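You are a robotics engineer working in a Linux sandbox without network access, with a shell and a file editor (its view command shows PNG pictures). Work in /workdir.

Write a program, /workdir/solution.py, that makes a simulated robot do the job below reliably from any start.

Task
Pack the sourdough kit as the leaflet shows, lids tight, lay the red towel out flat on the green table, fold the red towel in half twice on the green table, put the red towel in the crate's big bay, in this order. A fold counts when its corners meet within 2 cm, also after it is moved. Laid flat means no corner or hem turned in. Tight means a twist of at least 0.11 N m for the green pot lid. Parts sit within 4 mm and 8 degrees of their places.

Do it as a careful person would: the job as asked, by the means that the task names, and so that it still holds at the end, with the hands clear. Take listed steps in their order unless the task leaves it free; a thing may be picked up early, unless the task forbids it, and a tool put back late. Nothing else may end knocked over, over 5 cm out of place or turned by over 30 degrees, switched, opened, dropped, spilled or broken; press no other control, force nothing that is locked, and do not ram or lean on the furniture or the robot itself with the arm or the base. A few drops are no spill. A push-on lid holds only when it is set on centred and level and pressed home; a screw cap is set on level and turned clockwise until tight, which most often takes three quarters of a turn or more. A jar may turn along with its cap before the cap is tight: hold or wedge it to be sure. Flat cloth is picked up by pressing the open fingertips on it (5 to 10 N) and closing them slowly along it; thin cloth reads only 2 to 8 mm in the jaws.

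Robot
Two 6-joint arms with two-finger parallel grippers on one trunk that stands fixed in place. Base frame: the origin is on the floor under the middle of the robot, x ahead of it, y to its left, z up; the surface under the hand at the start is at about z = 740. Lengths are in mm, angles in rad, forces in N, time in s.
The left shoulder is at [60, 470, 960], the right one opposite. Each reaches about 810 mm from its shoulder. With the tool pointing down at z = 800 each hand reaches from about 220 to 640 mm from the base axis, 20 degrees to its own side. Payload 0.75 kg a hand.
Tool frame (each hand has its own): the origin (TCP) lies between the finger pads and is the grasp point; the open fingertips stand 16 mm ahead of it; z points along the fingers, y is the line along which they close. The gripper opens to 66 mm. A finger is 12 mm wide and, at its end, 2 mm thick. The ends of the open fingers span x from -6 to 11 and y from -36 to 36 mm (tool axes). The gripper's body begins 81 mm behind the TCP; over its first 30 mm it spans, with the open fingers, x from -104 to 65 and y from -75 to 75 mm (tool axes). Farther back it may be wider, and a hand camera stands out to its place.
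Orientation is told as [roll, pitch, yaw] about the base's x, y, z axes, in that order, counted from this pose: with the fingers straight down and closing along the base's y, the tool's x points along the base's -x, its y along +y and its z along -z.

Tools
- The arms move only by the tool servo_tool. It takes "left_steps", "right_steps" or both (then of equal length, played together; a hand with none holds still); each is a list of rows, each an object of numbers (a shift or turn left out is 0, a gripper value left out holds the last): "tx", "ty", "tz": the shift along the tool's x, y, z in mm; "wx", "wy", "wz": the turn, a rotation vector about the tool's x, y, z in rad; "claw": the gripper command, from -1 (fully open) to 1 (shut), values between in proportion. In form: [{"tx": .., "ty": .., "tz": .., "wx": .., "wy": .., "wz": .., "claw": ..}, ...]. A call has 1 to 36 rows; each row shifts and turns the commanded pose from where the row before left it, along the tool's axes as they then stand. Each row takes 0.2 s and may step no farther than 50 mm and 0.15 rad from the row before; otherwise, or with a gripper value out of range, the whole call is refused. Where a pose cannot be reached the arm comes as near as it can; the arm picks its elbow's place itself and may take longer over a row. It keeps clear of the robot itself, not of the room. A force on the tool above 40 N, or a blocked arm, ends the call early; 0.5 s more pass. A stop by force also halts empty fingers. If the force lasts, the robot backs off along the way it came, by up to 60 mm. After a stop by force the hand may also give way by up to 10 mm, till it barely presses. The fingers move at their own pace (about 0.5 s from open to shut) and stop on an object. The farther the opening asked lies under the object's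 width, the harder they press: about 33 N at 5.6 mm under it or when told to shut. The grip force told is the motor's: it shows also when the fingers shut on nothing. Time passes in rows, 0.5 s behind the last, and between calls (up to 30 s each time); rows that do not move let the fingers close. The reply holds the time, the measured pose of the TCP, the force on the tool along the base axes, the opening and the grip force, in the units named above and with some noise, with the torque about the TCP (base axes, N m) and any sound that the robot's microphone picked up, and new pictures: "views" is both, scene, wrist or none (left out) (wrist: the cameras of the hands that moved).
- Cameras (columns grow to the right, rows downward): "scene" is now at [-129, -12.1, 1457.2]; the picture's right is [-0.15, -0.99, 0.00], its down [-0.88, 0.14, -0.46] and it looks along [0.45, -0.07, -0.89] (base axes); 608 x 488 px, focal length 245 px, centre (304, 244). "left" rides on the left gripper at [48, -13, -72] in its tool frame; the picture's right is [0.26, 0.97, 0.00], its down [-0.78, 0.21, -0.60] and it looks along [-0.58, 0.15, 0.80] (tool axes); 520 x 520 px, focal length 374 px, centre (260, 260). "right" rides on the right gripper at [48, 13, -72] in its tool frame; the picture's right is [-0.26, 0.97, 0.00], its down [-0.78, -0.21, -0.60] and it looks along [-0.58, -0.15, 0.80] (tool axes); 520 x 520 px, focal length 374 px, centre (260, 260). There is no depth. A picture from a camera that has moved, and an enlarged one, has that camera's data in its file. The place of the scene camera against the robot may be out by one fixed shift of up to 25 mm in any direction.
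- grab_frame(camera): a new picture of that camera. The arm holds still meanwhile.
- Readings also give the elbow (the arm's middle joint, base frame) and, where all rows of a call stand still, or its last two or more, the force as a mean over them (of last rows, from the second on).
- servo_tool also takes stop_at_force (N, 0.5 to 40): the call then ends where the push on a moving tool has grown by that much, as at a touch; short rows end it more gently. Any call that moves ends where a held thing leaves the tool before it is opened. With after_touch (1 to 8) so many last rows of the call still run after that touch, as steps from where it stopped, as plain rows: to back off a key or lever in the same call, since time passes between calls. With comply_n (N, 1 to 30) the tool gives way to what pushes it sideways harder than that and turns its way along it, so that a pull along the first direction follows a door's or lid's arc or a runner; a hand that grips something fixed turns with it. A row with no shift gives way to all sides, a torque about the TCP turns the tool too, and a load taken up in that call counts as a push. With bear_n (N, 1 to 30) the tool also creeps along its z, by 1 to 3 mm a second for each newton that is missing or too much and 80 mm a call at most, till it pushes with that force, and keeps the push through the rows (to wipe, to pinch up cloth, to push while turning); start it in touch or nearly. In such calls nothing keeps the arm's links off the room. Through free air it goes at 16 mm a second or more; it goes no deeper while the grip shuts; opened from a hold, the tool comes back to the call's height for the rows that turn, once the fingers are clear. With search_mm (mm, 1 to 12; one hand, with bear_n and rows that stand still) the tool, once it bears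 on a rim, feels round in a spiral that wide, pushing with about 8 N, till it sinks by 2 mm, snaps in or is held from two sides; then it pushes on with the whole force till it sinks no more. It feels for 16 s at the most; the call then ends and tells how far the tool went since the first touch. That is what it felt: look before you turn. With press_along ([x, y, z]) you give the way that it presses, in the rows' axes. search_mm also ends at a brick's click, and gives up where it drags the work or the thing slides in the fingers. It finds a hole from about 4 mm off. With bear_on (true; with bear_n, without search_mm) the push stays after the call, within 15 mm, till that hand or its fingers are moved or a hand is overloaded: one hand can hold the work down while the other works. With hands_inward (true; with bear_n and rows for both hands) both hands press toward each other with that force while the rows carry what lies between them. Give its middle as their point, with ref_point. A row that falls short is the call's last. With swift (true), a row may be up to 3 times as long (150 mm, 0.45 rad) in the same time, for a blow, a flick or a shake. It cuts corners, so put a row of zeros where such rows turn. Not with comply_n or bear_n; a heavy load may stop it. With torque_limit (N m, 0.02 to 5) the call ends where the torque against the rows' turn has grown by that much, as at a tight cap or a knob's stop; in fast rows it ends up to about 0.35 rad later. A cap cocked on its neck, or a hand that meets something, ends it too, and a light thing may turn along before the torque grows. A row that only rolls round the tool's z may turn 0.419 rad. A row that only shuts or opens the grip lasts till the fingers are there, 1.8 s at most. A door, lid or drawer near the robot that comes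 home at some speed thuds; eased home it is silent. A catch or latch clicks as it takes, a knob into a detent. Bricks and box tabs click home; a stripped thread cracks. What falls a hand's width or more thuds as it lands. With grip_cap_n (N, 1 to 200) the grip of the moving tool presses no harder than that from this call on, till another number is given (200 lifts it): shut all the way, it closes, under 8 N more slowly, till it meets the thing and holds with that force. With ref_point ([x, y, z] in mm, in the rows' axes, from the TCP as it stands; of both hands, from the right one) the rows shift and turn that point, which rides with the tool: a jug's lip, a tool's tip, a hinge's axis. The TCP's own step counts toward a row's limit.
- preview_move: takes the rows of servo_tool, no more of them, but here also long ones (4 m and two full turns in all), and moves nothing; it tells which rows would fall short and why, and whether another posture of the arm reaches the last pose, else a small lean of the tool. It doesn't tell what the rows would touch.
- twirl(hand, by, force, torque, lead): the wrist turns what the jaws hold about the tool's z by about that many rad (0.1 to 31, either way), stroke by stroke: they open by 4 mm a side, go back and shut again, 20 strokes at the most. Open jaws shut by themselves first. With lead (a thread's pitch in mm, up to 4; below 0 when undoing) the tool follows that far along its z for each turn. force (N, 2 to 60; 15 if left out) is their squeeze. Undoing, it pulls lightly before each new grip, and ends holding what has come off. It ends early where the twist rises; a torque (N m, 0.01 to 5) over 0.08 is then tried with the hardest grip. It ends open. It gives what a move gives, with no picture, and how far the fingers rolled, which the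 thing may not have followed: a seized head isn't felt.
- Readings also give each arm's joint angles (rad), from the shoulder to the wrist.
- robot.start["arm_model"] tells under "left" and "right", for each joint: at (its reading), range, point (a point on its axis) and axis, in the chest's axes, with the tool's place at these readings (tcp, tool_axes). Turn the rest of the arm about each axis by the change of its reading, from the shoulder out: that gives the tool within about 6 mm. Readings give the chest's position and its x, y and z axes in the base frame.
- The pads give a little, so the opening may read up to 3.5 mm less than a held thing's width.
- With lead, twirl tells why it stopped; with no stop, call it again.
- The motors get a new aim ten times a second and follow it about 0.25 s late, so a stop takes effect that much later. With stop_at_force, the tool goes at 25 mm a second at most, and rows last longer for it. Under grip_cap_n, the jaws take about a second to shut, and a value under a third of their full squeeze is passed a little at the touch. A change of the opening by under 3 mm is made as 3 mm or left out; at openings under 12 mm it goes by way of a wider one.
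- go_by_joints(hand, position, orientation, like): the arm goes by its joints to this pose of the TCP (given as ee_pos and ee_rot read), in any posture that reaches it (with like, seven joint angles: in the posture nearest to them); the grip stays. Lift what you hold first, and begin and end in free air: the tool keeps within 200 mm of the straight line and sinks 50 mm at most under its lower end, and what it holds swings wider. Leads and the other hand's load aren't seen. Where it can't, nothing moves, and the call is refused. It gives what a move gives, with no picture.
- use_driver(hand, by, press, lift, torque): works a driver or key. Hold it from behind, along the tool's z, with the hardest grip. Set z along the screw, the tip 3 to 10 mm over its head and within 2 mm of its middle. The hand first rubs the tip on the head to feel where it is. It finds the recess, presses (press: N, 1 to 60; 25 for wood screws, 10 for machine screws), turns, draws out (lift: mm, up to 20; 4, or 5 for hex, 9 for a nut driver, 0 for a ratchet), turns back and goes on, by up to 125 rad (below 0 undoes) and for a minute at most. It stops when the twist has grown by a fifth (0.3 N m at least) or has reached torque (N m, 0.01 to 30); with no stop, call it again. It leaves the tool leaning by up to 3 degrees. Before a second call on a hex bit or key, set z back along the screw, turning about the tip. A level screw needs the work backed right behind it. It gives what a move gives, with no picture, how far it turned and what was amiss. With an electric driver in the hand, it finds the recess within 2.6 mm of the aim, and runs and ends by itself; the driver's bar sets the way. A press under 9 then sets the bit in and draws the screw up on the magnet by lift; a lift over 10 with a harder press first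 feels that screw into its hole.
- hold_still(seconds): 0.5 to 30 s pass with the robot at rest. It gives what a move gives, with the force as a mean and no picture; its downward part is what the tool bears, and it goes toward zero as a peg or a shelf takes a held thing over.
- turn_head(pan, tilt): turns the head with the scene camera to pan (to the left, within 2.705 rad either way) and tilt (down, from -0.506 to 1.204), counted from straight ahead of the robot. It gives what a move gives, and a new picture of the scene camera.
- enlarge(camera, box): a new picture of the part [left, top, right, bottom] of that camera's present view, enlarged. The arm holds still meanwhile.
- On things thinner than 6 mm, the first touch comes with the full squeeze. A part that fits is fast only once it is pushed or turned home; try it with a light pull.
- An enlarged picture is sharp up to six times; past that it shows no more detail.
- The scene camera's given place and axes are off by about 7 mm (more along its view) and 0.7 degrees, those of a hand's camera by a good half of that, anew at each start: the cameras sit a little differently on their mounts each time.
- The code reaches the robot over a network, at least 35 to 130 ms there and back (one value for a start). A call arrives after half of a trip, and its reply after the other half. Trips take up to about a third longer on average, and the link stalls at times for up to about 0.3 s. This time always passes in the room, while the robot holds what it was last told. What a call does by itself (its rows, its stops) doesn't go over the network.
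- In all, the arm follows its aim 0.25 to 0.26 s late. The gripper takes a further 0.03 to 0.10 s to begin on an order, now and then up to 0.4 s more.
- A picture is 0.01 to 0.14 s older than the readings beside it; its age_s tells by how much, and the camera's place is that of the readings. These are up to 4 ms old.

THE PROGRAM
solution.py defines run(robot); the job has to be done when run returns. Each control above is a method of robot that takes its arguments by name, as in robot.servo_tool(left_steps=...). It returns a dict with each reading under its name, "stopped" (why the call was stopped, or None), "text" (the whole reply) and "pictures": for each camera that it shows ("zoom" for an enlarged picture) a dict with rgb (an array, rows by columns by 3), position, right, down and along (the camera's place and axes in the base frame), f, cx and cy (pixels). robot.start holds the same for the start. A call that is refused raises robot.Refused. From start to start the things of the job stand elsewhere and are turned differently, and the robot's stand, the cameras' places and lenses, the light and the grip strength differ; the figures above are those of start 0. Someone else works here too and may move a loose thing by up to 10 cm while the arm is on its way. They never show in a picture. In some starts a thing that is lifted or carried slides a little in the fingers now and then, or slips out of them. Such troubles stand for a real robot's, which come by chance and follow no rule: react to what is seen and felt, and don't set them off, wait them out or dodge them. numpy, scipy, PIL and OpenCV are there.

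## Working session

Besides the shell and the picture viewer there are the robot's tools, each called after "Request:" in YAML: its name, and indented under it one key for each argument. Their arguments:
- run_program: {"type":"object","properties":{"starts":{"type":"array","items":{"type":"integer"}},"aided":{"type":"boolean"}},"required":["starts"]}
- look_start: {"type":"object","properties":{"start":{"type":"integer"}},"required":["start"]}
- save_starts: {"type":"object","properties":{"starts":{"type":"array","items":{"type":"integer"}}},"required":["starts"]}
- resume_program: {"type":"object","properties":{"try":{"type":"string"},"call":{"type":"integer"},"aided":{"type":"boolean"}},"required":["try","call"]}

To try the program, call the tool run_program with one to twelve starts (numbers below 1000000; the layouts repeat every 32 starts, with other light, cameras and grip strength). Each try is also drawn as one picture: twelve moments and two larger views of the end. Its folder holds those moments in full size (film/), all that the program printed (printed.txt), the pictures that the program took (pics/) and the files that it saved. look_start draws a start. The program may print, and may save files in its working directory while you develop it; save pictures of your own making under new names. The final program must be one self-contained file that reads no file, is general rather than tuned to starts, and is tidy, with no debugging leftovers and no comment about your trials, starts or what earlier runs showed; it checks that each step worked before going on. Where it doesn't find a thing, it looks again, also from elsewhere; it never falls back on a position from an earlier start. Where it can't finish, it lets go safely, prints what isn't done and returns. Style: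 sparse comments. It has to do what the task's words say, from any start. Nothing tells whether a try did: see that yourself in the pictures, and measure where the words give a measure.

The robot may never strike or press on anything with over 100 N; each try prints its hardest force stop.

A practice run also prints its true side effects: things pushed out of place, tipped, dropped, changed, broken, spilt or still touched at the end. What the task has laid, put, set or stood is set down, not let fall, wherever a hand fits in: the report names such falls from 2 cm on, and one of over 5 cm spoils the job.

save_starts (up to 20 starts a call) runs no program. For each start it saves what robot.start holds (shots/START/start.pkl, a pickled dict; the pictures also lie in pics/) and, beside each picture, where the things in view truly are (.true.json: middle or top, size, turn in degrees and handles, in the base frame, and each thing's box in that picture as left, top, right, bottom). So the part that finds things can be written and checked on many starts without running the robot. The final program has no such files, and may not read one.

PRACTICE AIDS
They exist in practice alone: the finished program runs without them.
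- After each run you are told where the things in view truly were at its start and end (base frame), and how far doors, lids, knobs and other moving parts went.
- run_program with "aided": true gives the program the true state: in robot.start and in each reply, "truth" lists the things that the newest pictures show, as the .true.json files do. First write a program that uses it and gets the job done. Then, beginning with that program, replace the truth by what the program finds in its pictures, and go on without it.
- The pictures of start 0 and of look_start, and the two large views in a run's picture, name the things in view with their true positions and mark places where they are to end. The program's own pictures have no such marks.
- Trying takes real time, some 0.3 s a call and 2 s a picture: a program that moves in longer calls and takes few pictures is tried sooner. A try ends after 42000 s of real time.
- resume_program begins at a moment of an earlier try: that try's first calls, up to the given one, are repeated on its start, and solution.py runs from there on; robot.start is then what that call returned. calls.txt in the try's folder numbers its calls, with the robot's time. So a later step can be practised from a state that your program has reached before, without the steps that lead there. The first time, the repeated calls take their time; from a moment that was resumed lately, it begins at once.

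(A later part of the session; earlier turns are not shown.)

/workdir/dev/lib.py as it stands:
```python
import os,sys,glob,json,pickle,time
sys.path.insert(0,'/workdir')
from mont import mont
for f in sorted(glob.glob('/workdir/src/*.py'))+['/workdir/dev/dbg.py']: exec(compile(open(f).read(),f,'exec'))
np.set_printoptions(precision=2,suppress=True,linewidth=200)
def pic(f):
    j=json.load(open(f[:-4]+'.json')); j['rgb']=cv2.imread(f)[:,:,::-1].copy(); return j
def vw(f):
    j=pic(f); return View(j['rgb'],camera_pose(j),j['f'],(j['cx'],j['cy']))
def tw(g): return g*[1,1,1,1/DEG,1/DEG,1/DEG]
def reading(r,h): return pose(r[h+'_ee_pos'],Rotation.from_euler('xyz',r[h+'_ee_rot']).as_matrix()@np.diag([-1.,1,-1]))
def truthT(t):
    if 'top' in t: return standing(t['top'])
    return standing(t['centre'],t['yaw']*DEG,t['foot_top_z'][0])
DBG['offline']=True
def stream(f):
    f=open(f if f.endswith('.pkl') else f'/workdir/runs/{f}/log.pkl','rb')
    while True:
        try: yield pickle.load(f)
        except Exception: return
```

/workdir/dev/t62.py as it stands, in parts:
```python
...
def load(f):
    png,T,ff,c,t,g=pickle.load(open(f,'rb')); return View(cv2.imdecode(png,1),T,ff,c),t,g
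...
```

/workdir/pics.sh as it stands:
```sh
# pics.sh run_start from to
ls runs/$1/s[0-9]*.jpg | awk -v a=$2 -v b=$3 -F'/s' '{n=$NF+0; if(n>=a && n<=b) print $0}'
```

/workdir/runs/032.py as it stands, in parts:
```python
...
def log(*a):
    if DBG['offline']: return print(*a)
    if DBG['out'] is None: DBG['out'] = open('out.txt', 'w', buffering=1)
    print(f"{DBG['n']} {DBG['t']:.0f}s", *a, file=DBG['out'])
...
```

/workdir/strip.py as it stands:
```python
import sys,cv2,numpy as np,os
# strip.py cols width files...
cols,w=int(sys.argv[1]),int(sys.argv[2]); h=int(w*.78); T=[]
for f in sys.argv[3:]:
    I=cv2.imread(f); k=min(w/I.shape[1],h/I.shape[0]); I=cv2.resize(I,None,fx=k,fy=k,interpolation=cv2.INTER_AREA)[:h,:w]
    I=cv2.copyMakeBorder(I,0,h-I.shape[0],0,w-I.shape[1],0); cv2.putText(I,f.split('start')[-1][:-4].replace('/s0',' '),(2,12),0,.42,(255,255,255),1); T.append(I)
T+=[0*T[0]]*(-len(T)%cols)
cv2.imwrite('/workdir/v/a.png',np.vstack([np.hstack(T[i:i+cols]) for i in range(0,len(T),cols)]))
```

```bash
cd /workdir; for r in 022 023 024 025 026 027 029 030; do d=$(ls -d runs/${r}_start*); echo "$d built $(stat -c %y runs/$r.py 2>/dev/null| cut -c12-19) done $(stat -c %y $d/film.png | cut -c12-19) $(python3 -c "
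import pickle
f=open('$d/log.pkl','rb');L=[]
try:
  while 1: L.append(pickle.load(f))
except EOFError: pass
ts=[l[2]['time_s'] for l in L if 'time_s' in l[2]]
print(len(L),'calls sim',ts[0],ts[-1],'real %.0f'%L[-1][3])") $(wc -l < $d/calls.txt)"; done; head -3 runs/030_start10/calls.txt | cut -c1-200; sed -n 170,176p runs/030_start10/calls.txt | cut -c1-150; cat ck.py; which gcc g++ cc clang; python3 -c "import numba" ; python3 -c "import mujoco"; grep -E "CHECKPOINT|PACKED" runs/031_start5[35]/out.txt
```

```text
runs/022_start1 built  done 00:00:00 18 calls sim 1.2 24.9 real 53 25
runs/023_start1 built  done 00:00:00 91 calls sim 305.9 472.9 real 3816 254
runs/024_start10 built  done 00:00:00 86 calls sim 313.7 438.4 real 4114 259
runs/025_start10 built  done 00:00:00 110 calls sim 313.7 478.9 real 1760 283
runs/026_start10 built  done 00:00:00 156 calls sim 313.7 529.3 real 2776 329
runs/027_start10 built  done 00:00:00 121 calls sim 313.7 493.5 real 2144 294
runs/029_start10 built 12:41:50 done 00:00:00 27 calls sim 313.7 345.7 real 3075 200
runs/030_start10 built 12:50:52 done 00:00:00 237 calls sim 313.7 768.1 real 6191 410
1 3.8 s servo_tool
2 4.9 s turn_head
3 6.0 s hold_still
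170 311.5 s servo_tool
171 311.5 s enlarge
172 311.6 s enlarge
173 312.6 s hold_still
174 313.7 s hold_still
175 315.1 s servo_tool
176 319.5 s servo_tool
# ck.py rundir:call ... : states after those calls of the tries' own logs, keyed by the robot's time
import sys,zlib,base64
exec(open('/workdir/dev/lib.py').read())
S={}
for arg in sys.argv[1:]:
    d,n=arg.split(':'); n=int(n)
    f=max(f for f in glob.glob(f'runs/{d}/ck_*.pkl') if int(os.path.basename(f)[3:7])<=n); n0=int(os.path.basename(f)[3:7])
    st=pickle.load(open(f,'rb')); L=list(stream(d))
    for name,k,r,_ in L[n0:n]:
        for a in st['arms']:
            rows=k.get(a['side']+'_steps',[])
            for row in rows: a['command']=a['command']@nudged(pose(),np.array([row.get(x,0) for x in ROW_KEYS],float))
            if rows and ('bear_n' in k or r['stopped']): a['command']=reading(r,a['side']); a['bias']=np.zeros(6)
    t=[r['time_s'] for _,_,r,_ in L[:n] if 'time_s' in r][-1]; st['more']['name']=arg; S[t]=st; print(arg,t)
open('/workdir/dev/state.py','w').write('STATE = %r\n'%base64.b64encode(zlib.compress(pickle.dumps(S))))
runs/031_start53/out.txt:683 832s PACKED 10 real 2258
runs/031_start53/out.txt:683 832s CHECKPOINT packed
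runs/031_start53/out.txt:777 954s CHECKPOINT aside
runs/031_start53/out.txt:858 1097s CHECKPOINT flat
runs/031_start53/out.txt:889 1164s CHECKPOINT fold1
runs/031_start53/out.txt:954 1264s CHECKPOINT aside
runs/031_start55/out.txt:685 821s PACKED 10 real 2119
runs/031_start55/out.txt:685 821s CHECKPOINT packed
runs/031_start55/out.txt:757 913s CHECKPOINT aside
runs/031_start55/out.txt:879 1118s CHECKPOINT flat
runs/031_start55/out.txt:910 1182s CHECKPOINT fold1
runs/031_start55/out.txt:959 1271s CHECKPOINT fold2
runs/031_start55/out.txt:1005 1321s CHECKPOINT fetched
runs/031_start55/out.txt:1153 1499s CHECKPOINT aside
runs/031_start55/out.txt:2719 2378s CHECKPOINT aside
runs/031_start55/out.txt:2728 2383s CHECKPOINT aside
runs/031_start55/out.txt:2737 2389s CHECKPOINT asidewhich: no gcc in (/usr/local/sbin:/usr/local/bin:/usr/sbin:/usr/bin:/sbin:/bin)
which: no g++ in (/usr/local/sbin:/usr/local/bin:/usr/sbin:/usr/bin:/sbin:/bin)
which: no cc in (/usr/local/sbin:/usr/local/bin:/usr/sbin:/usr/bin:/sbin:/bin)
which: no clang in (/usr/local/sbin:/usr/local/bin:/usr/sbin:/usr/bin:/sbin:/bin)
Traceback (most recent call last):
  File "<string>", line 1, in <module>
    import numba
ModuleNotFoundError: No module named 'numba'
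```

```bash
cd /workdir && for r in 023 024 025 026 027 029 030; do d=$(ls -d runs/${r}_start*); python3 -c "
import pickle
f=open('$d/log.pkl','rb');L=[]
try:
  while 1: L.append(pickle.load(f))
except EOFError: pass
print('$d', [round(l[3]) for l in L[:4]], round(L[-1][3]))"; done; python3 -c "
import pickle,collections
for d in ('runs/030_start10','runs/032_start10','runs/031_start55'):
  f=open(d+'/log.pkl','rb');L=[]
  try:
    while 1: L.append(pickle.load(f))
  except EOFError: pass
  c=collections.Counter();n=collections.Counter()
  for a,b in zip(L,L[1:]): c[b[0]]+=b[3]-a[3]; n[b[0]]+=1
  print(d,{k:(n[k],round(v)) for k,v in c.items()})
"; python3 -c "import mujoco; print(mujoco.__version__)"; nproc; cat dev/x10.py | head -40
```

```text
runs/023_start1 [2122, 2122, 2123, 2126] 3816
runs/024_start10 [2608, 2609, 2610, 2616] 4114
runs/025_start10 [18, 19, 21, 22] 1760
runs/026_start10 [15, 16, 17, 19] 2776
runs/027_start10 [14, 15, 15, 17] 2144
runs/029_start10 [2616, 2617, 2618, 2625] 3075
runs/030_start10 [16, 27, 67, 87] 6191
runs/030_start10 {'servo_tool': (153, 6048), 'enlarge': (80, 124), 'grab_frame': (3, 3)}
runs/032_start10 {'turn_head': (1, 3), 'hold_still': (1, 2), 'grab_frame': (15, 11), 'enlarge': (181, 162), 'servo_tool': (338, 4323)}
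runs/031_start55 {'turn_head': (1, 3), 'hold_still': (1, 2), 'grab_frame': (66, 57), 'enlarge': (1360, 1302), 'servo_tool': (1350, 7102)}
3.10.0
2
def run(robot):
    rig, s, more = restore(robot); f = Folder(rig, s)
    s.pots, s.lids, s.parts, s.packed = [], [], [], []
    def plan(outline, deeper):
        left, right = (tip.point for tip in outline.near_tips())
        along = (26 + deeper) * unit(left - right)
        return left + np.cross(along, Z) - along, right + np.cross(along, Z) + along
    d = f.lift(Drape(f.hands, SHORT - 44, True, 45 * DEG), plan)
    rel(rig, 'lifted')
    rig.call('hold_still', seconds=2); rel(rig, 'wait2')
    rig.call('hold_still', seconds=5); rel(rig, 'wait7')
    d.sweep(f.origin, 0, (130, 420), rest=6); rel(rig, 'centre')
    jerk(rig, [k * 90 * Z for k in (1, -1, 1, -1, 1, -1, 0, 0, 0, 0, 0)]); rel(rig, 'bounce')
    jerk(rig, [k * X for k in (30, -60, 60, -60, 50, -40, 30, -20, 10, 0, 0, 0, 0, 0, 0)]); rel(rig, 'shake')
    jerk(rig, [k * X for k in (70, -140, 140, -140, 110, -80, 60, -40, 20, 0, 0, 0, 0, 0, 0)]); rel(rig, 'shake2')
    rig.call('hold_still', seconds=2); rel(rig, 'wait')
```

```bash
cd /workdir && python3 strip.py 10 192 $(bash pics.sh 032_start51 55 483 | grep look) $(bash pics.sh 032_start19 55 358 | grep look); bash pics.sh 032_start51 55 483 | grep -c look
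```

```text
58
```

View /workdir/v/a.png

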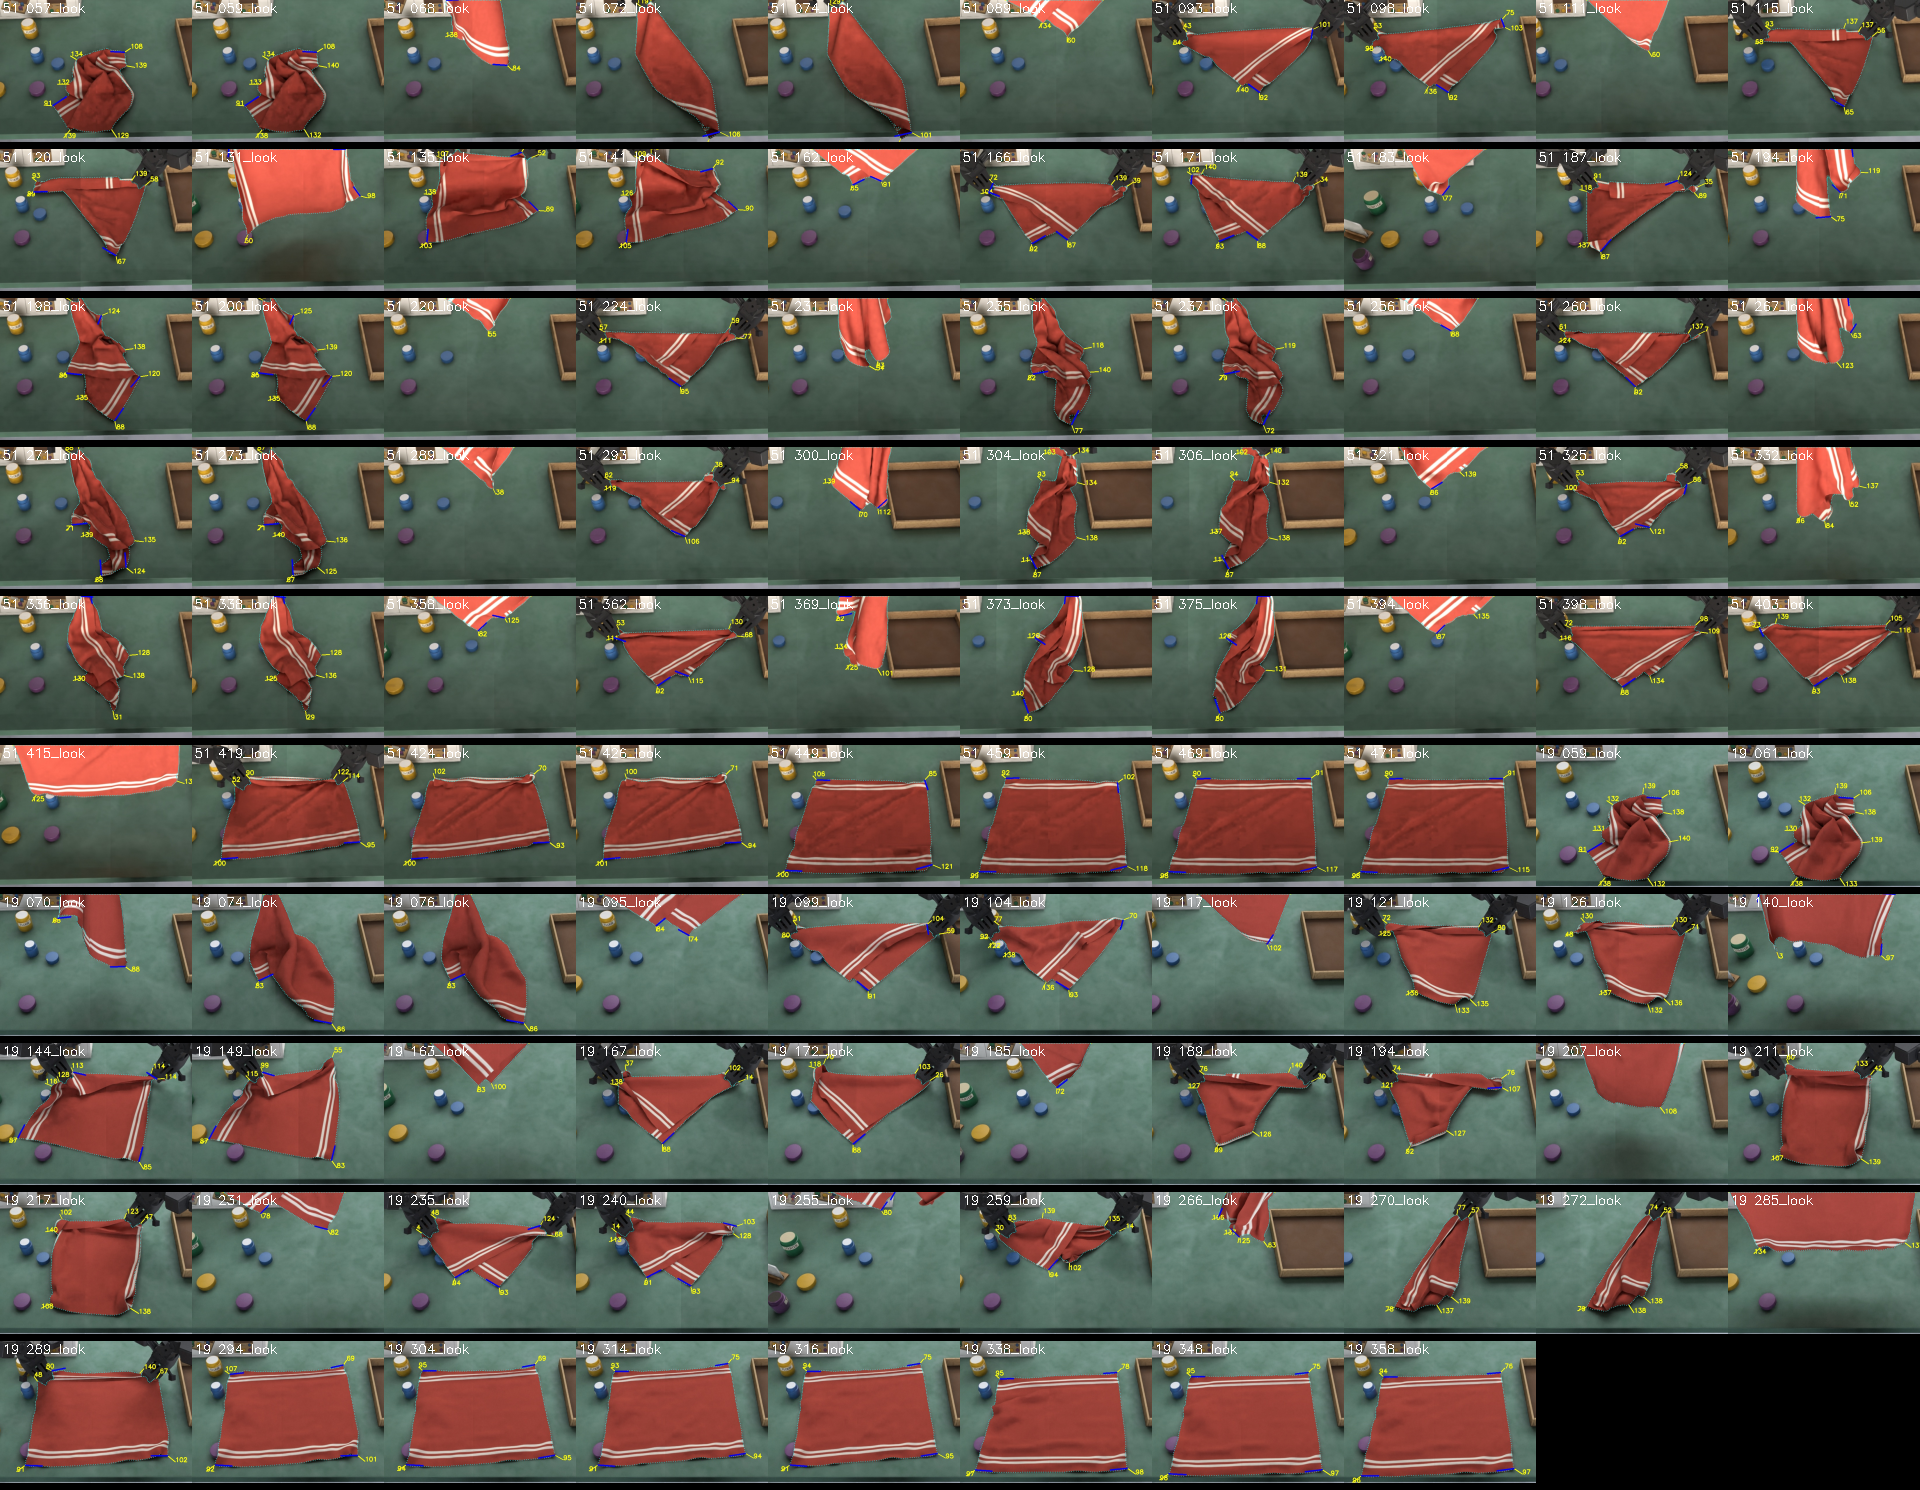

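```bash
cd /workdir && L=""; for n in 14 33 46 56 25 57; do for c in $(grep NEATEN runs/032_start$n/out.txt | awk '{printf "%04d ", $1}'); do L="$L runs/032_start$n/s${c}_look.jpg"; done; done; python3 strip.py 7 275 $(ls -U $L 2>/dev/null); for n in 14 33 46 25 57; do grep -B2 NEATEN runs/032_start$n/out.txt | grep -v "^--" | sed -E 's/ \[\[[-0-9, ]*\], \[[-0-9, ]*\], \[[-0-9, ]*\], \[[-0-9, ]*\]\] \[\(.*//; s/False/./g; s/True/T/g; s/  +/ /g' | paste - - - | sed -E 's/\t[0-9]+ [0-9]+s//g' | cut -c1-220 | sed "s/^/$n: /"; done
```

```text
14: 199 290s look area 0.663 flaw 89.2 [463.5 287.2 282.1 285.9] CLOTH [[596, 182, 753], [336, 154, 741], [404, -211, 742], [514, -100, 742]] 0.63 798.0 {} NEATEN 1 [ T T . .] . . 375 .
14: 226 336s look area 0.931 flaw 16.2 [396. 363.3 370.7 315.3] CLOTH [[567, 218, 742], [268, 192, 743], [265, -192, 741], [607, -167, 749]] 0.91 799.0 {} NEATEN -1 [. . . .] T T 389 .
14: 248 372s look area 0.900 flaw 18.4 [396.1 365.1 353.8 309. ] CLOTH [[601, 217, 742], [306, 221, 741], [263, -166, 743], [610, -157, 741]] 0.89 797.0 {} NEATEN 1 [. . . .] T . 390 .
14: 290 452s look area 0.943 flaw 16.7 [399.1 360. 363.6 330.3] CLOTH [[566, 238, 743], [270, 226, 744], [268, -169, 741], [619, -149, 741]] 0.93 800.0 {} NEATEN -1 [. . . .] T T 390 .
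14: 312 488s look area 0.891 flaw 25.0 [397.8 361.8 357.9 297.2] CLOTH [[609, 222, 741], [312, 218, 743], [279, -173, 741], [621, -161, 742]] 0.88 797.0 {} NEATEN 1 [. T . .] T . 393 .
14: 336 530s look area 0.905 flaw 18.8 [399.1 336.2 359.2 334. ] CLOTH [[573, 228, 744], [272, 231, 745], [268, -162, 745], [586, -162, 742]] 0.9 798.0 {} NEATEN -1 [. . . .] T T 389 .
14: 358 565s look area 0.913 flaw 23.7 [396. 360.4 362.1 314. ] CLOTH [[610, 233, 744], [311, 220, 745], [278, -172, 741], [620, -160, 742]] 0.9 798.0 {} NEATEN 1 [. . . .] T T 395 .
14: 400 646s look area 0.942 flaw 18.2 [399.7 364.7 360.6 329.8] CLOTH [[565, 240, 743], [276, 231, 744], [264, -163, 741], [611, -150, 742]] 0.93 801.0 {} NEATEN -1 [. . . .] T T 392 .
14: 537 865s look area 0.734 flaw 17.4 [357.3 320.8 371.5 244.9] CLOTH [[304, -143, 742], [560, -127, 745], [547, 208, 770], [389, 235, 741]] 0.7 798.0 {} NEATEN 1 [. T . .] T . 388 .
33: 163 223s look area 0.650 flaw 27.8 [342.9 335.4 349.4 181.9] CLOTH [[593, -115, 754], [303, -41, 746], [421, 273, 765], [589, 228, 756]] 0.62 787.0 {} NEATEN 1 [. . T .] . . 353 .
33: 198 279s look area 0.891 flaw 33.2 [388.9 331.1 354.4 333.4] CLOTH [[598, -139, 746], [285, -114, 744], [280, 254, 741], [591, 247, 751]] 0.88 787.0 {} NEATEN -1 [ T . . .] . T 390 .
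33: 232 342s look area 0.739 flaw 26.9 [368. 296.8 353.9 283.7] CLOTH [[359, -106, 743], [605, -72, 741], [563, 240, 743], [340, 230, 752]] 0.73 790.0 {} NEATEN -1 [. . . .] . . 318 .
33: 282 425s look area 0.941 flaw 17.2 [373.1 359. 373.6 336.2] CLOTH [[285, -132, 743], [633, -118, 741], [616, 273, 741], [297, 260, 748]] 0.93 787.0 {} NEATEN 1 [. . . .] T T 395 .
33: 327 505s look area 0.949 flaw 14.3 [379. 361.5 380.5 336.6] CLOTH [[261, -132, 741], [610, -124, 741], [579, 267, 741], [271, 263, 741]] 0.94 787.0 {} NEATEN -1 [. . . .] T T 392 .
33: 370 581s look area 0.956 flaw 15.8 [385.1 359.7 379.9 333.6] CLOTH [[298, -141, 741], [645, -123, 741], [617, 269, 741], [298, 253, 750]] 0.95 788.0 {} NEATEN 1 [. . . .] T T 397 .
33: 395 626s look area 0.932 flaw 25.8 [392.8 354.3 351.5 340.3] CLOTH [[275, -128, 741], [615, -116, 741], [585, 268, 741], [274, 265, 741]] 0.93 787.0 {} NEATEN -1 [. . . .] T T 384 .
33: 438 702s look area 0.935 flaw 21.6 [379.5 358.6 372.9 331.6] CLOTH [[293, -126, 742], [638, -117, 741], [629, 269, 741], [325, 263, 745]] 0.93 787.0 {} NEATEN 1 [. T . .] T T 392 .
46: 264 396s look area 0.688 flaw 12.3 [302.4 291.4 350.4 300.8] CLOTH [[578, -135, 744], [316, -152, 745], [345, 79, 741], [572, 143, 762]] 0.69 774.0 {} NEATEN 1 [. . . .] . . 305 .
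46: 291 440s look area 0.789 flaw 61.3 [374.3 355.6 282.8 346.4] CLOTH [[611, -101, 745], [257, -99, 743], [305, 170, 746], [591, 187, 742]] 0.78 769.0 {} NEATEN -1 [. . . T] . . 289 .
46: 338 520s look area 0.954 flaw 55.2 [389.1 356. 389. 341.9] CLOTH [[613, -146, 743], [260, -128, 743], [359, 194, 741], [619, 228, 756]] 0.94 762.0 {} NEATEN 1 [. . . T] T T 383 .
46: 388 623s look area 0.939 flaw 35.8 [369.1 352. 392.2 343.5] CLOTH [[614, -112, 742], [267, -161, 743], [279, 207, 741], [541, 271, 742]] 0.93 754.0 {} NEATEN -1 [. . . T] . T 387 .
46: 412 671s look area 0.708 flaw 28.0 [355.1 296.3 316.6 295.4] CLOTH [[323, -138, 765], [593, -123, 747], [544, 129, 742], [328, 197, 744]] 0.71 770.0 {} NEATEN -1 [. . . .] . . 313 .
46: 447 725s look area 0.901 flaw 39.2 [404.4 358.5 350.1 322.3] CLOTH [[257, -139, 741], [605, -139, 741], [581, 149, 749], [285, 230, 771]] 0.89 771.0 {} NEATEN 1 [. . . T] . . 348 .
46: 482 785s look area 0.843 flaw 30.5 [360.4 349.7 316.4 340.1] CLOTH [[306, -118, 741], [622, -126, 741], [580, 136, 756], [300, 233, 741]] 0.81 799.0 {} NEATEN -1 [ T . T T] . . 322 .
46: 519 840s look area 0.836 flaw 15.2 [386.8 304.3 356.3 322.1] CLOTH [[324, -141, 741], [625, -151, 745], [636, 200, 780], [327, 234, 741]] 0.82 798.0 {} NEATEN 1 [. . . .] T . 376 .
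25: 177 264s look area 0.891 flaw 11.3 [389.8 325. 391.3 311.2] CLOTH [[303, -169, 741], [584, -149, 743], [581, 226, 743], [306, 220, 747]] 0.86 764.0 {} NEATEN 1 [. T . .] T . 391 .
25: 219 346s look area 1.023 flaw 12.2 [396.1 355.7 389.2 373.3] CLOTH [[270, -156, 741], [623, -140, 753], [615, 245, 748], [266, 238, 744]] 0.97 773.0 {} NEATEN -1 [. . . .] T . 389 .
25: 259 423s look area 0.971 flaw 18.5 [397.8 334.6 393.7 336.5] CLOTH [[272, -170, 741], [625, -151, 741], [620, 229, 741], [267, 224, 746]] 0.96 759.0 {} NEATEN 1 [. . . .] T . 396 .
25: 301 504s look area 1.009 flaw 12.4 [398.7 356. 385.1 367.8] CLOTH [[273, -155, 741], [624, -137, 741], [622, 241, 742], [271, 237, 742]] 0.96 772.0 {} NEATEN -1 [. . . .] T . 378 .
25: 344 581s look area 1.011 flaw 13.5 [400.2 359.3 389.2 357.8] CLOTH [[273, -161, 741], [622, -153, 742], [628, 228, 741], [276, 232, 743]] 0.97 768.0 {} NEATEN 1 [. . . .] T T 394 T
57: 161 242s look area 0.824 flaw 19.7 [406.1 335.2 339.8 292.2] CLOTH [[570, 164, 756], [313, 232, 741], [301, -162, 741], [584, -133, 743]] 0.8 769.0 {} NEATEN 1 [. T . .] T . 395 .
57: 203 323s look area 0.989 flaw 14.7 [400.6 356.4 366.2 367.4] CLOTH [[611, 245, 741], [271, 242, 741], [271, -152, 742], [626, -124, 744]] 0.94 779.0 {} NEATEN -1 [. . . .] T . 369 .
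57: 246 398s look area 1.007 flaw 11.3 [397.8 364.6 383.7 352.9] CLOTH [[624, 230, 747], [282, 239, 741], [267, -155, 742], [623, -153, 741]] 0.93 773.0 {} NEATEN 1 [. . . .] T T 395 T
57: 434 698s look area 0.790 flaw 14.1 [398.8 293.3 340.6 313.9] CLOTH [[323, -179, 741], [591, -102, 762], [571, 208, 743], [309, 210, 741]] 0.77 775.0 {} NEATEN 1 [. . . .] T . 388 .
57: 479 779s look area 0.989 flaw 40.1 [401. 356.1 377.7 367.5] CLOTH [[269, -165, 741], [564, -112, 741], [627, 196, 741], [275, 224, 742]] 0.94 784.0 {} NEATEN -1 [. T . .] T . 320 .
57: 527 858s look area 0.954 flaw 39.4 [393.3 344.2 385.9 338.9] CLOTH [[285, -164, 741], [577, -131, 741], [652, 185, 766], [309, 222, 743]] 0.89 783.0 {} NEATEN 1 [. T . .] T . 388 .
```

View /workdir/v/a.png

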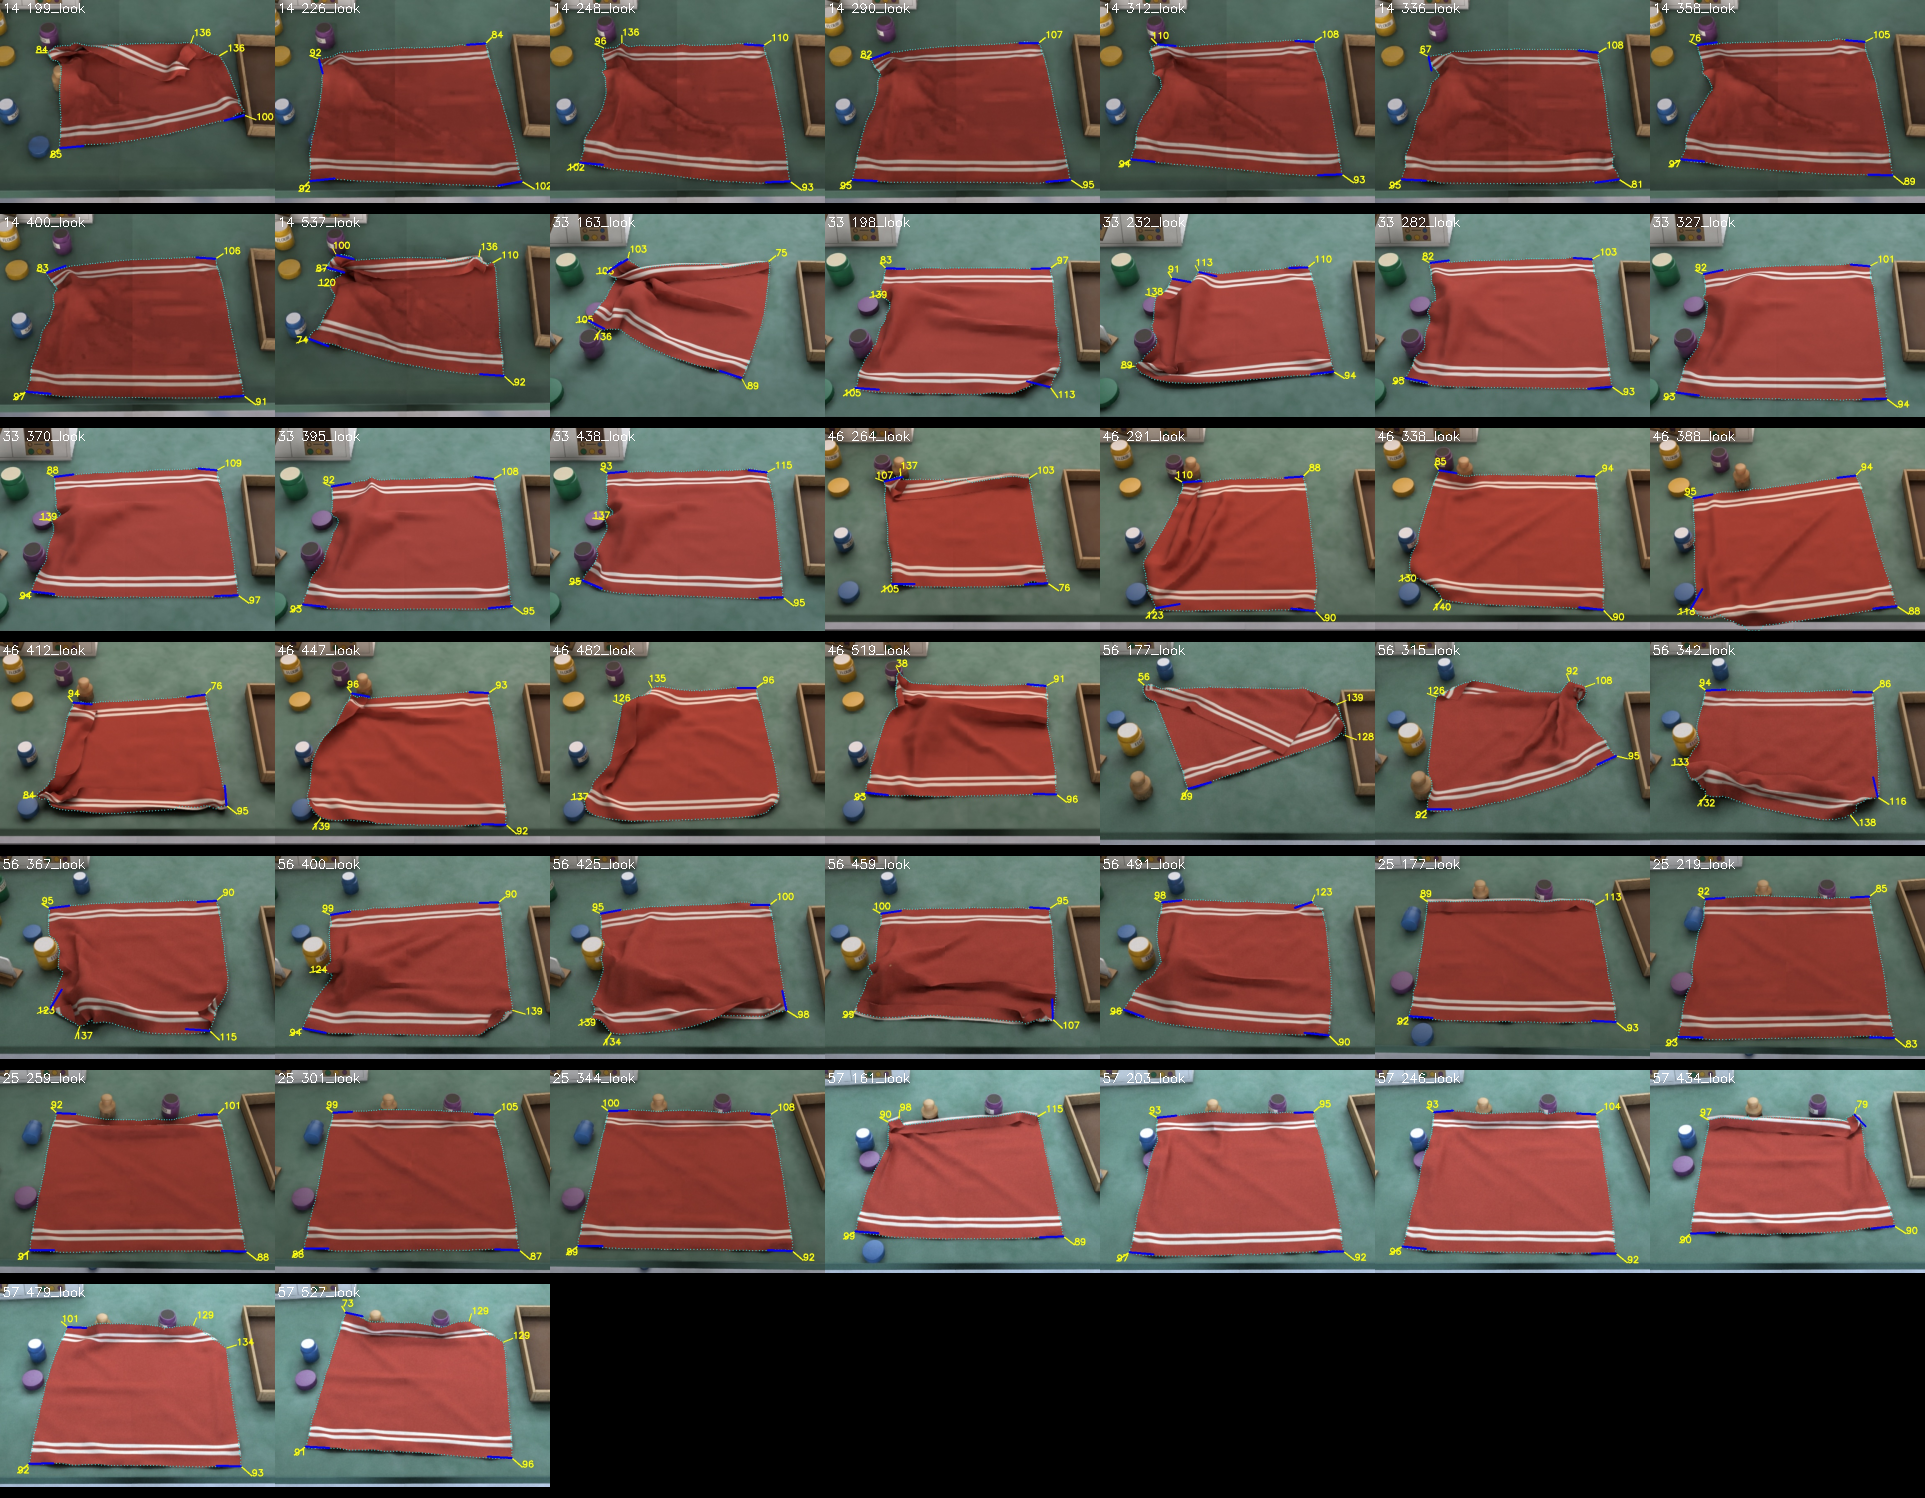

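```bash
cd /workdir && cat runs/029_start10/out.txt | cut -c1-200 | grep -v moved | head -40; python3 strip.py 4 470 runs/029_start10/s0*.jpg
```

```text
0 0s RESUME 021_start10:172 312.6
3 314s   look area 1.011 flaw 8.0 [395.4 356.  393.8 354.6] [[268, -133], [624, -134], [623, 259], [268, 261]] [([619, 256], 97), ([270, 263], 85), ([265, -135], 86), ([622, -129], 101)]
3 314s   CLOTH  [[264, -130, 741], [616, -122, 746], [618, 262, 741], [266, 267, 746]] 1.0 757.0 {}
10 325s pinch left [313.8 219.1 742. ] lean 0 [-2.5  0.9 -1.1] 2.8 50.0
10 325s pinch right [310.1 -91.9 742. ] lean 0 [-3.1  0.5 -0.9] 2.5 50.0
13 330s   CLOTH lifted [[418, -93, 1111], [450, -122, 819], [460, 262, 818], [413, 235, 1104]] 0.19 1133.0 {}
13 330s REL lifted -161,1,3 -190,33,295 193,40,296 166,-6,10
15 332s   CLOTH wait2 [[419, -93, 1111], [432, -122, 818], [442, 263, 817], [413, 235, 1104]] 0.18 1133.0 {}
15 332s REL wait2 -161,2,4 -190,15,297 194,22,298 166,-6,11
17 338s   CLOTH wait7 [[419, -93, 1111], [433, -122, 818], [442, 263, 817], [413, 235, 1104]] 0.18 1133.0 {}
17 338s REL wait7 -161,2,4 -190,16,297 194,22,298 166,-6,11
19 340s   CLOTH centre [[400, -92, 1156], [407, -119, 863], [414, 265, 862], [391, 238, 1148]] 0.17 1177.0 {}
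19 340s REL centre -162,2,4 -189,9,297 194,18,298 167,-4,12
20 342s   ! servo_tool {'left hand out of reach, approached as far as the arm can': 'row 1 (row 1: joint 5 at its end (1 is at the shoulder); short by 63.0 mm and 0.0 rad)', 'right hand out of reach, 
20 342s jerk None [2.5, 2.5]
21 342s   CLOTH bounce [[397, -94, 1200], [406, -127, 907], [416, 257, 897], [388, 239, 1183]] 0.18 1221.0 {}
21 342s REL bounce -164,2,0 -197,11,293 186,22,303 168,-5,17
22 342s   ! servo_tool {'left hand out of reach, approached as far as the arm can': 'row 1 (row 1: joint 5 at its end (1 is at the shoulder); short by 26.0 mm and 0.0 rad)', 'right hand out of reach, 
22 342s jerk None [2.5, 2.5]
23 342s   CLOTH shake [[398, -92, 1199], [412, -128, 907], [423, 256, 897], [393, 236, 1183]] 0.18 1220.0 {}
23 342s REL shake -161,2,0 -197,16,292 186,24,302 166,-5,16
24 343s   ! servo_tool {'left hand out of reach, approached as far as the arm can': 'row 1 (row 1: joint 5 at its end (1 is at the shoulder); short by 68.0 mm and 0.0 rad)', 'right hand out of reach, 
24 343s jerk None [2.5, 2.5]
25 343s   CLOTH shake2 [[398, -92, 1198], [411, -129, 906], [424, 255, 895], [397, 234, 1181]] 0.17 1220.0 {}
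25 343s REL shake2 -161,2,0 -197,16,292 186,21,303 164,-4,17
27 346s   CLOTH wait [[398, -92, 1198], [409, -129, 906], [425, 255, 895], [397, 234, 1181]] 0.17 1220.0 {}
27 346s REL wait -161,2,0 -197,14,292 186,22,303 164,-5,17
```

View /workdir/v/a.png

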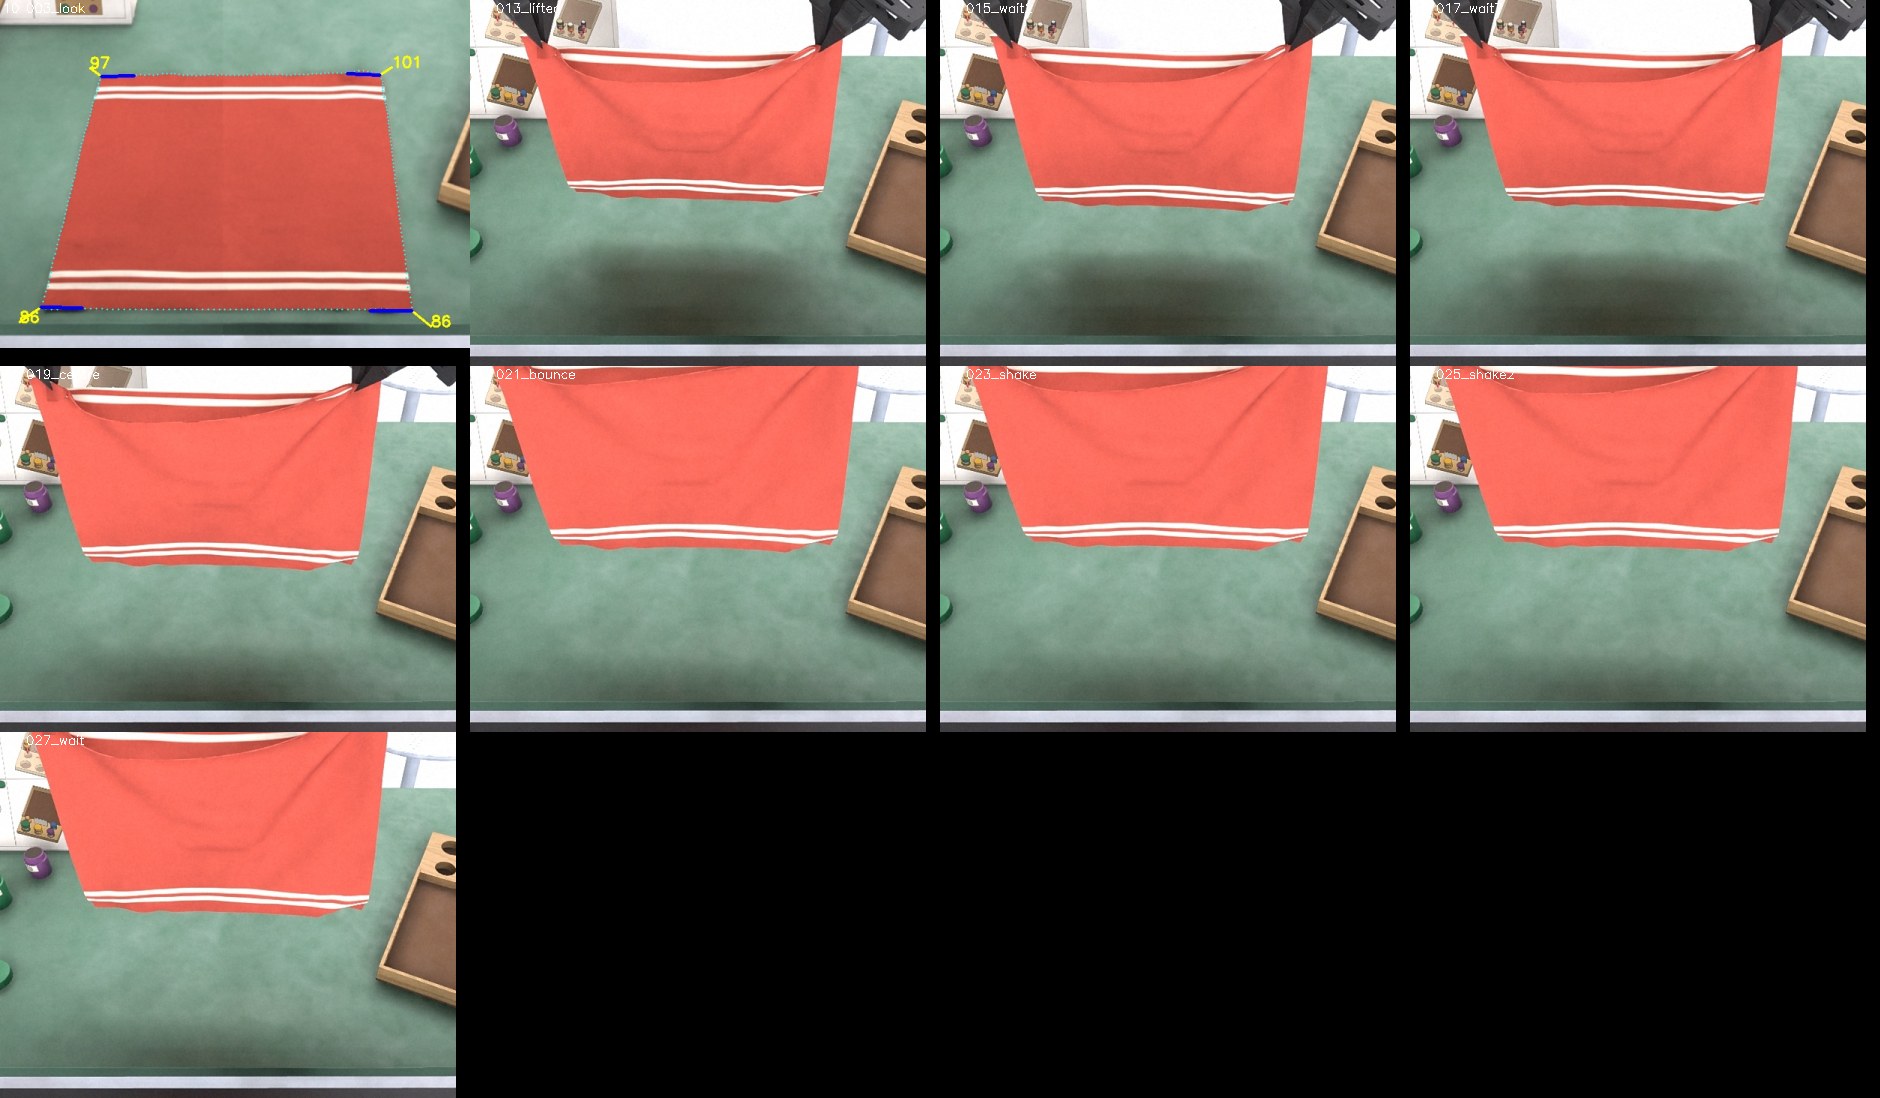

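```bash
cd /workdir && python3 -c "
import pickle,collections
def load(d):
  f=open('runs/'+d+'/log.pkl','rb');L=[]
  try:
    while 1: L.append(pickle.load(f))
  except EOFError: return L
for d,ns in (('021_start10',(29,60,172,183,201,220)),('032_start10',(29,75,140,196,230,276,314)),('032_start57',(29,54,161,246,272,297,333)),('031_start55',(685,757,879,910,959,1005)),('030_start10',(20,48,102,124))):
  L=load(d); o=[]
  for n in ns:
    t=[l[2]['time_s'] for l in L[:n] if 'time_s' in l[2]][-1]; o.append((n,round(t),round(L[n-1][3])))
  print(d,o)
"; ls runs/03[01]_start*/s*_left.jpg runs/03[01]_start*/s*_right.jpg runs/02[5-8]_start*/s*_left.jpg runs/02[5-8]_start*/s*_right.jpg 2>/dev/null | wc -l;  ls runs/03[01]_start*/s*_left.jpg runs/03[01]_start*/s*_right.jpg runs/02[5-8]_start*/s*_left.jpg runs/02[5-8]_start*/s*_right.jpg 2>/dev/null | sed 's/runs.//; s/.jpg//' | tr '\n' ' ' | cut -c1-2500
```

```text
021_start10 [(29, 42, 90), (60, 117, 281), (172, 312, 2472), (183, 337, 2861), (201, 386, 3593), (220, 438, 4379)]
032_start10 [(29, 30, 75), (75, 98, 223), (140, 199, 844), (196, 300, 1363), (230, 359, 1621), (276, 408, 1718), (314, 521, 2401)]
032_start57 [(29, 30, 73), (54, 70, 173), (161, 242, 1448), (246, 398, 2031), (272, 447, 2281), (297, 472, 2338), (333, 551, 2879)]
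031_start55 [(685, 821, 2118), (757, 913, 2328), (879, 1118, 3829), (910, 1182, 4159), (959, 1271, 4685), (1005, 1321, 4811)]
030_start10 [(20, 356, 452), (48, 417, 1308), (102, 561, 3496), (124, 621, 4457)]
22
031_start34/s1124_ploughed_left 031_start34/s1130_ploughed_left 031_start34/s1206_ploughed_right 031_start34/s1212_ploughed_right 031_start44/s0850_ploughed_left 031_start44/s0856_ploughed_left 031_start44/s0948_ploughed_right 031_start44/s0954_ploughed_right 031_start48/s1083_ploughed_left 031_start48/s1089_ploughed_left 031_start48/s1155_ploughed_right 031_start48/s1161_ploughed_right 031_start50/s1039_ploughed_left 031_start50/s1045_ploughed_left 031_start50/s1141_ploughed_right 031_start50/s1147_ploughed_right 031_start53/s0934_ploughed_left 031_start53/s0940_ploughed_left 031_start55/s0948_ploughed_left 031_start55/s0954_ploughed_left 031_start55/s1049_ploughed_right 031_start55/s1055_ploughed_right 
```

```bash
cd /workdir && python3 strip.py 5 380 runs/031_start34/s1124_ploughed_left.jpg runs/031_start44/s0850_ploughed_left.jpg runs/031_start48/s1083_ploughed_left.jpg runs/031_start50/s1039_ploughed_left.jpg runs/031_start55/s0948_ploughed_left.jpg runs/031_start34/s1108_look.jpg runs/031_start44/s0836_look.jpg runs/031_start48/s1069_look.jpg runs/031_start50/s1023_look.jpg runs/031_start55/s0934_look.jpg runs/031_start34/s1190_look.jpg $(bash pics.sh 031_start44 925 940 | grep look | head -1) $(bash pics.sh 031_start48 1135 1148 | grep look | head -1) runs/031_start50/s1125_look.jpg $(bash pics.sh 031_start55 1030 1042 | grep look | head -1); for a in "34 1108" "44 836" "48 1069" "50 1023" "55 934"; do set -- $a; grep -E "^$2 .*CLOTH" runs/031_start$1/out.txt; done
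```

```text
1108 1423s   CLOTH  [[523, 194, 744], [521, 176, 741], [512, 176, 741], [503, 188, 741]] 0.27 767.0 {}
836 1111s   CLOTH  [[534, 179, 741], [496, 185, 741], [534, 201, 747], [542, 183, 741]] 0.27 768.0 {}
1069 1516s   CLOTH  [[535, 151, 743], [536, 152, 745], [510, 172, 741], [520, 162, 743]] 0.26 772.0 {}
1023 1371s   CLOTH  [[532, 164, 741], [495, 162, 741], [536, 169, 749], [535, 163, 742]] 0.26 770.0 {}
934 1234s   CLOTH  [[504, 181, 741], [529, 159, 743], [535, 162, 745], [528, 169, 747]] 0.27 765.0 {}
```

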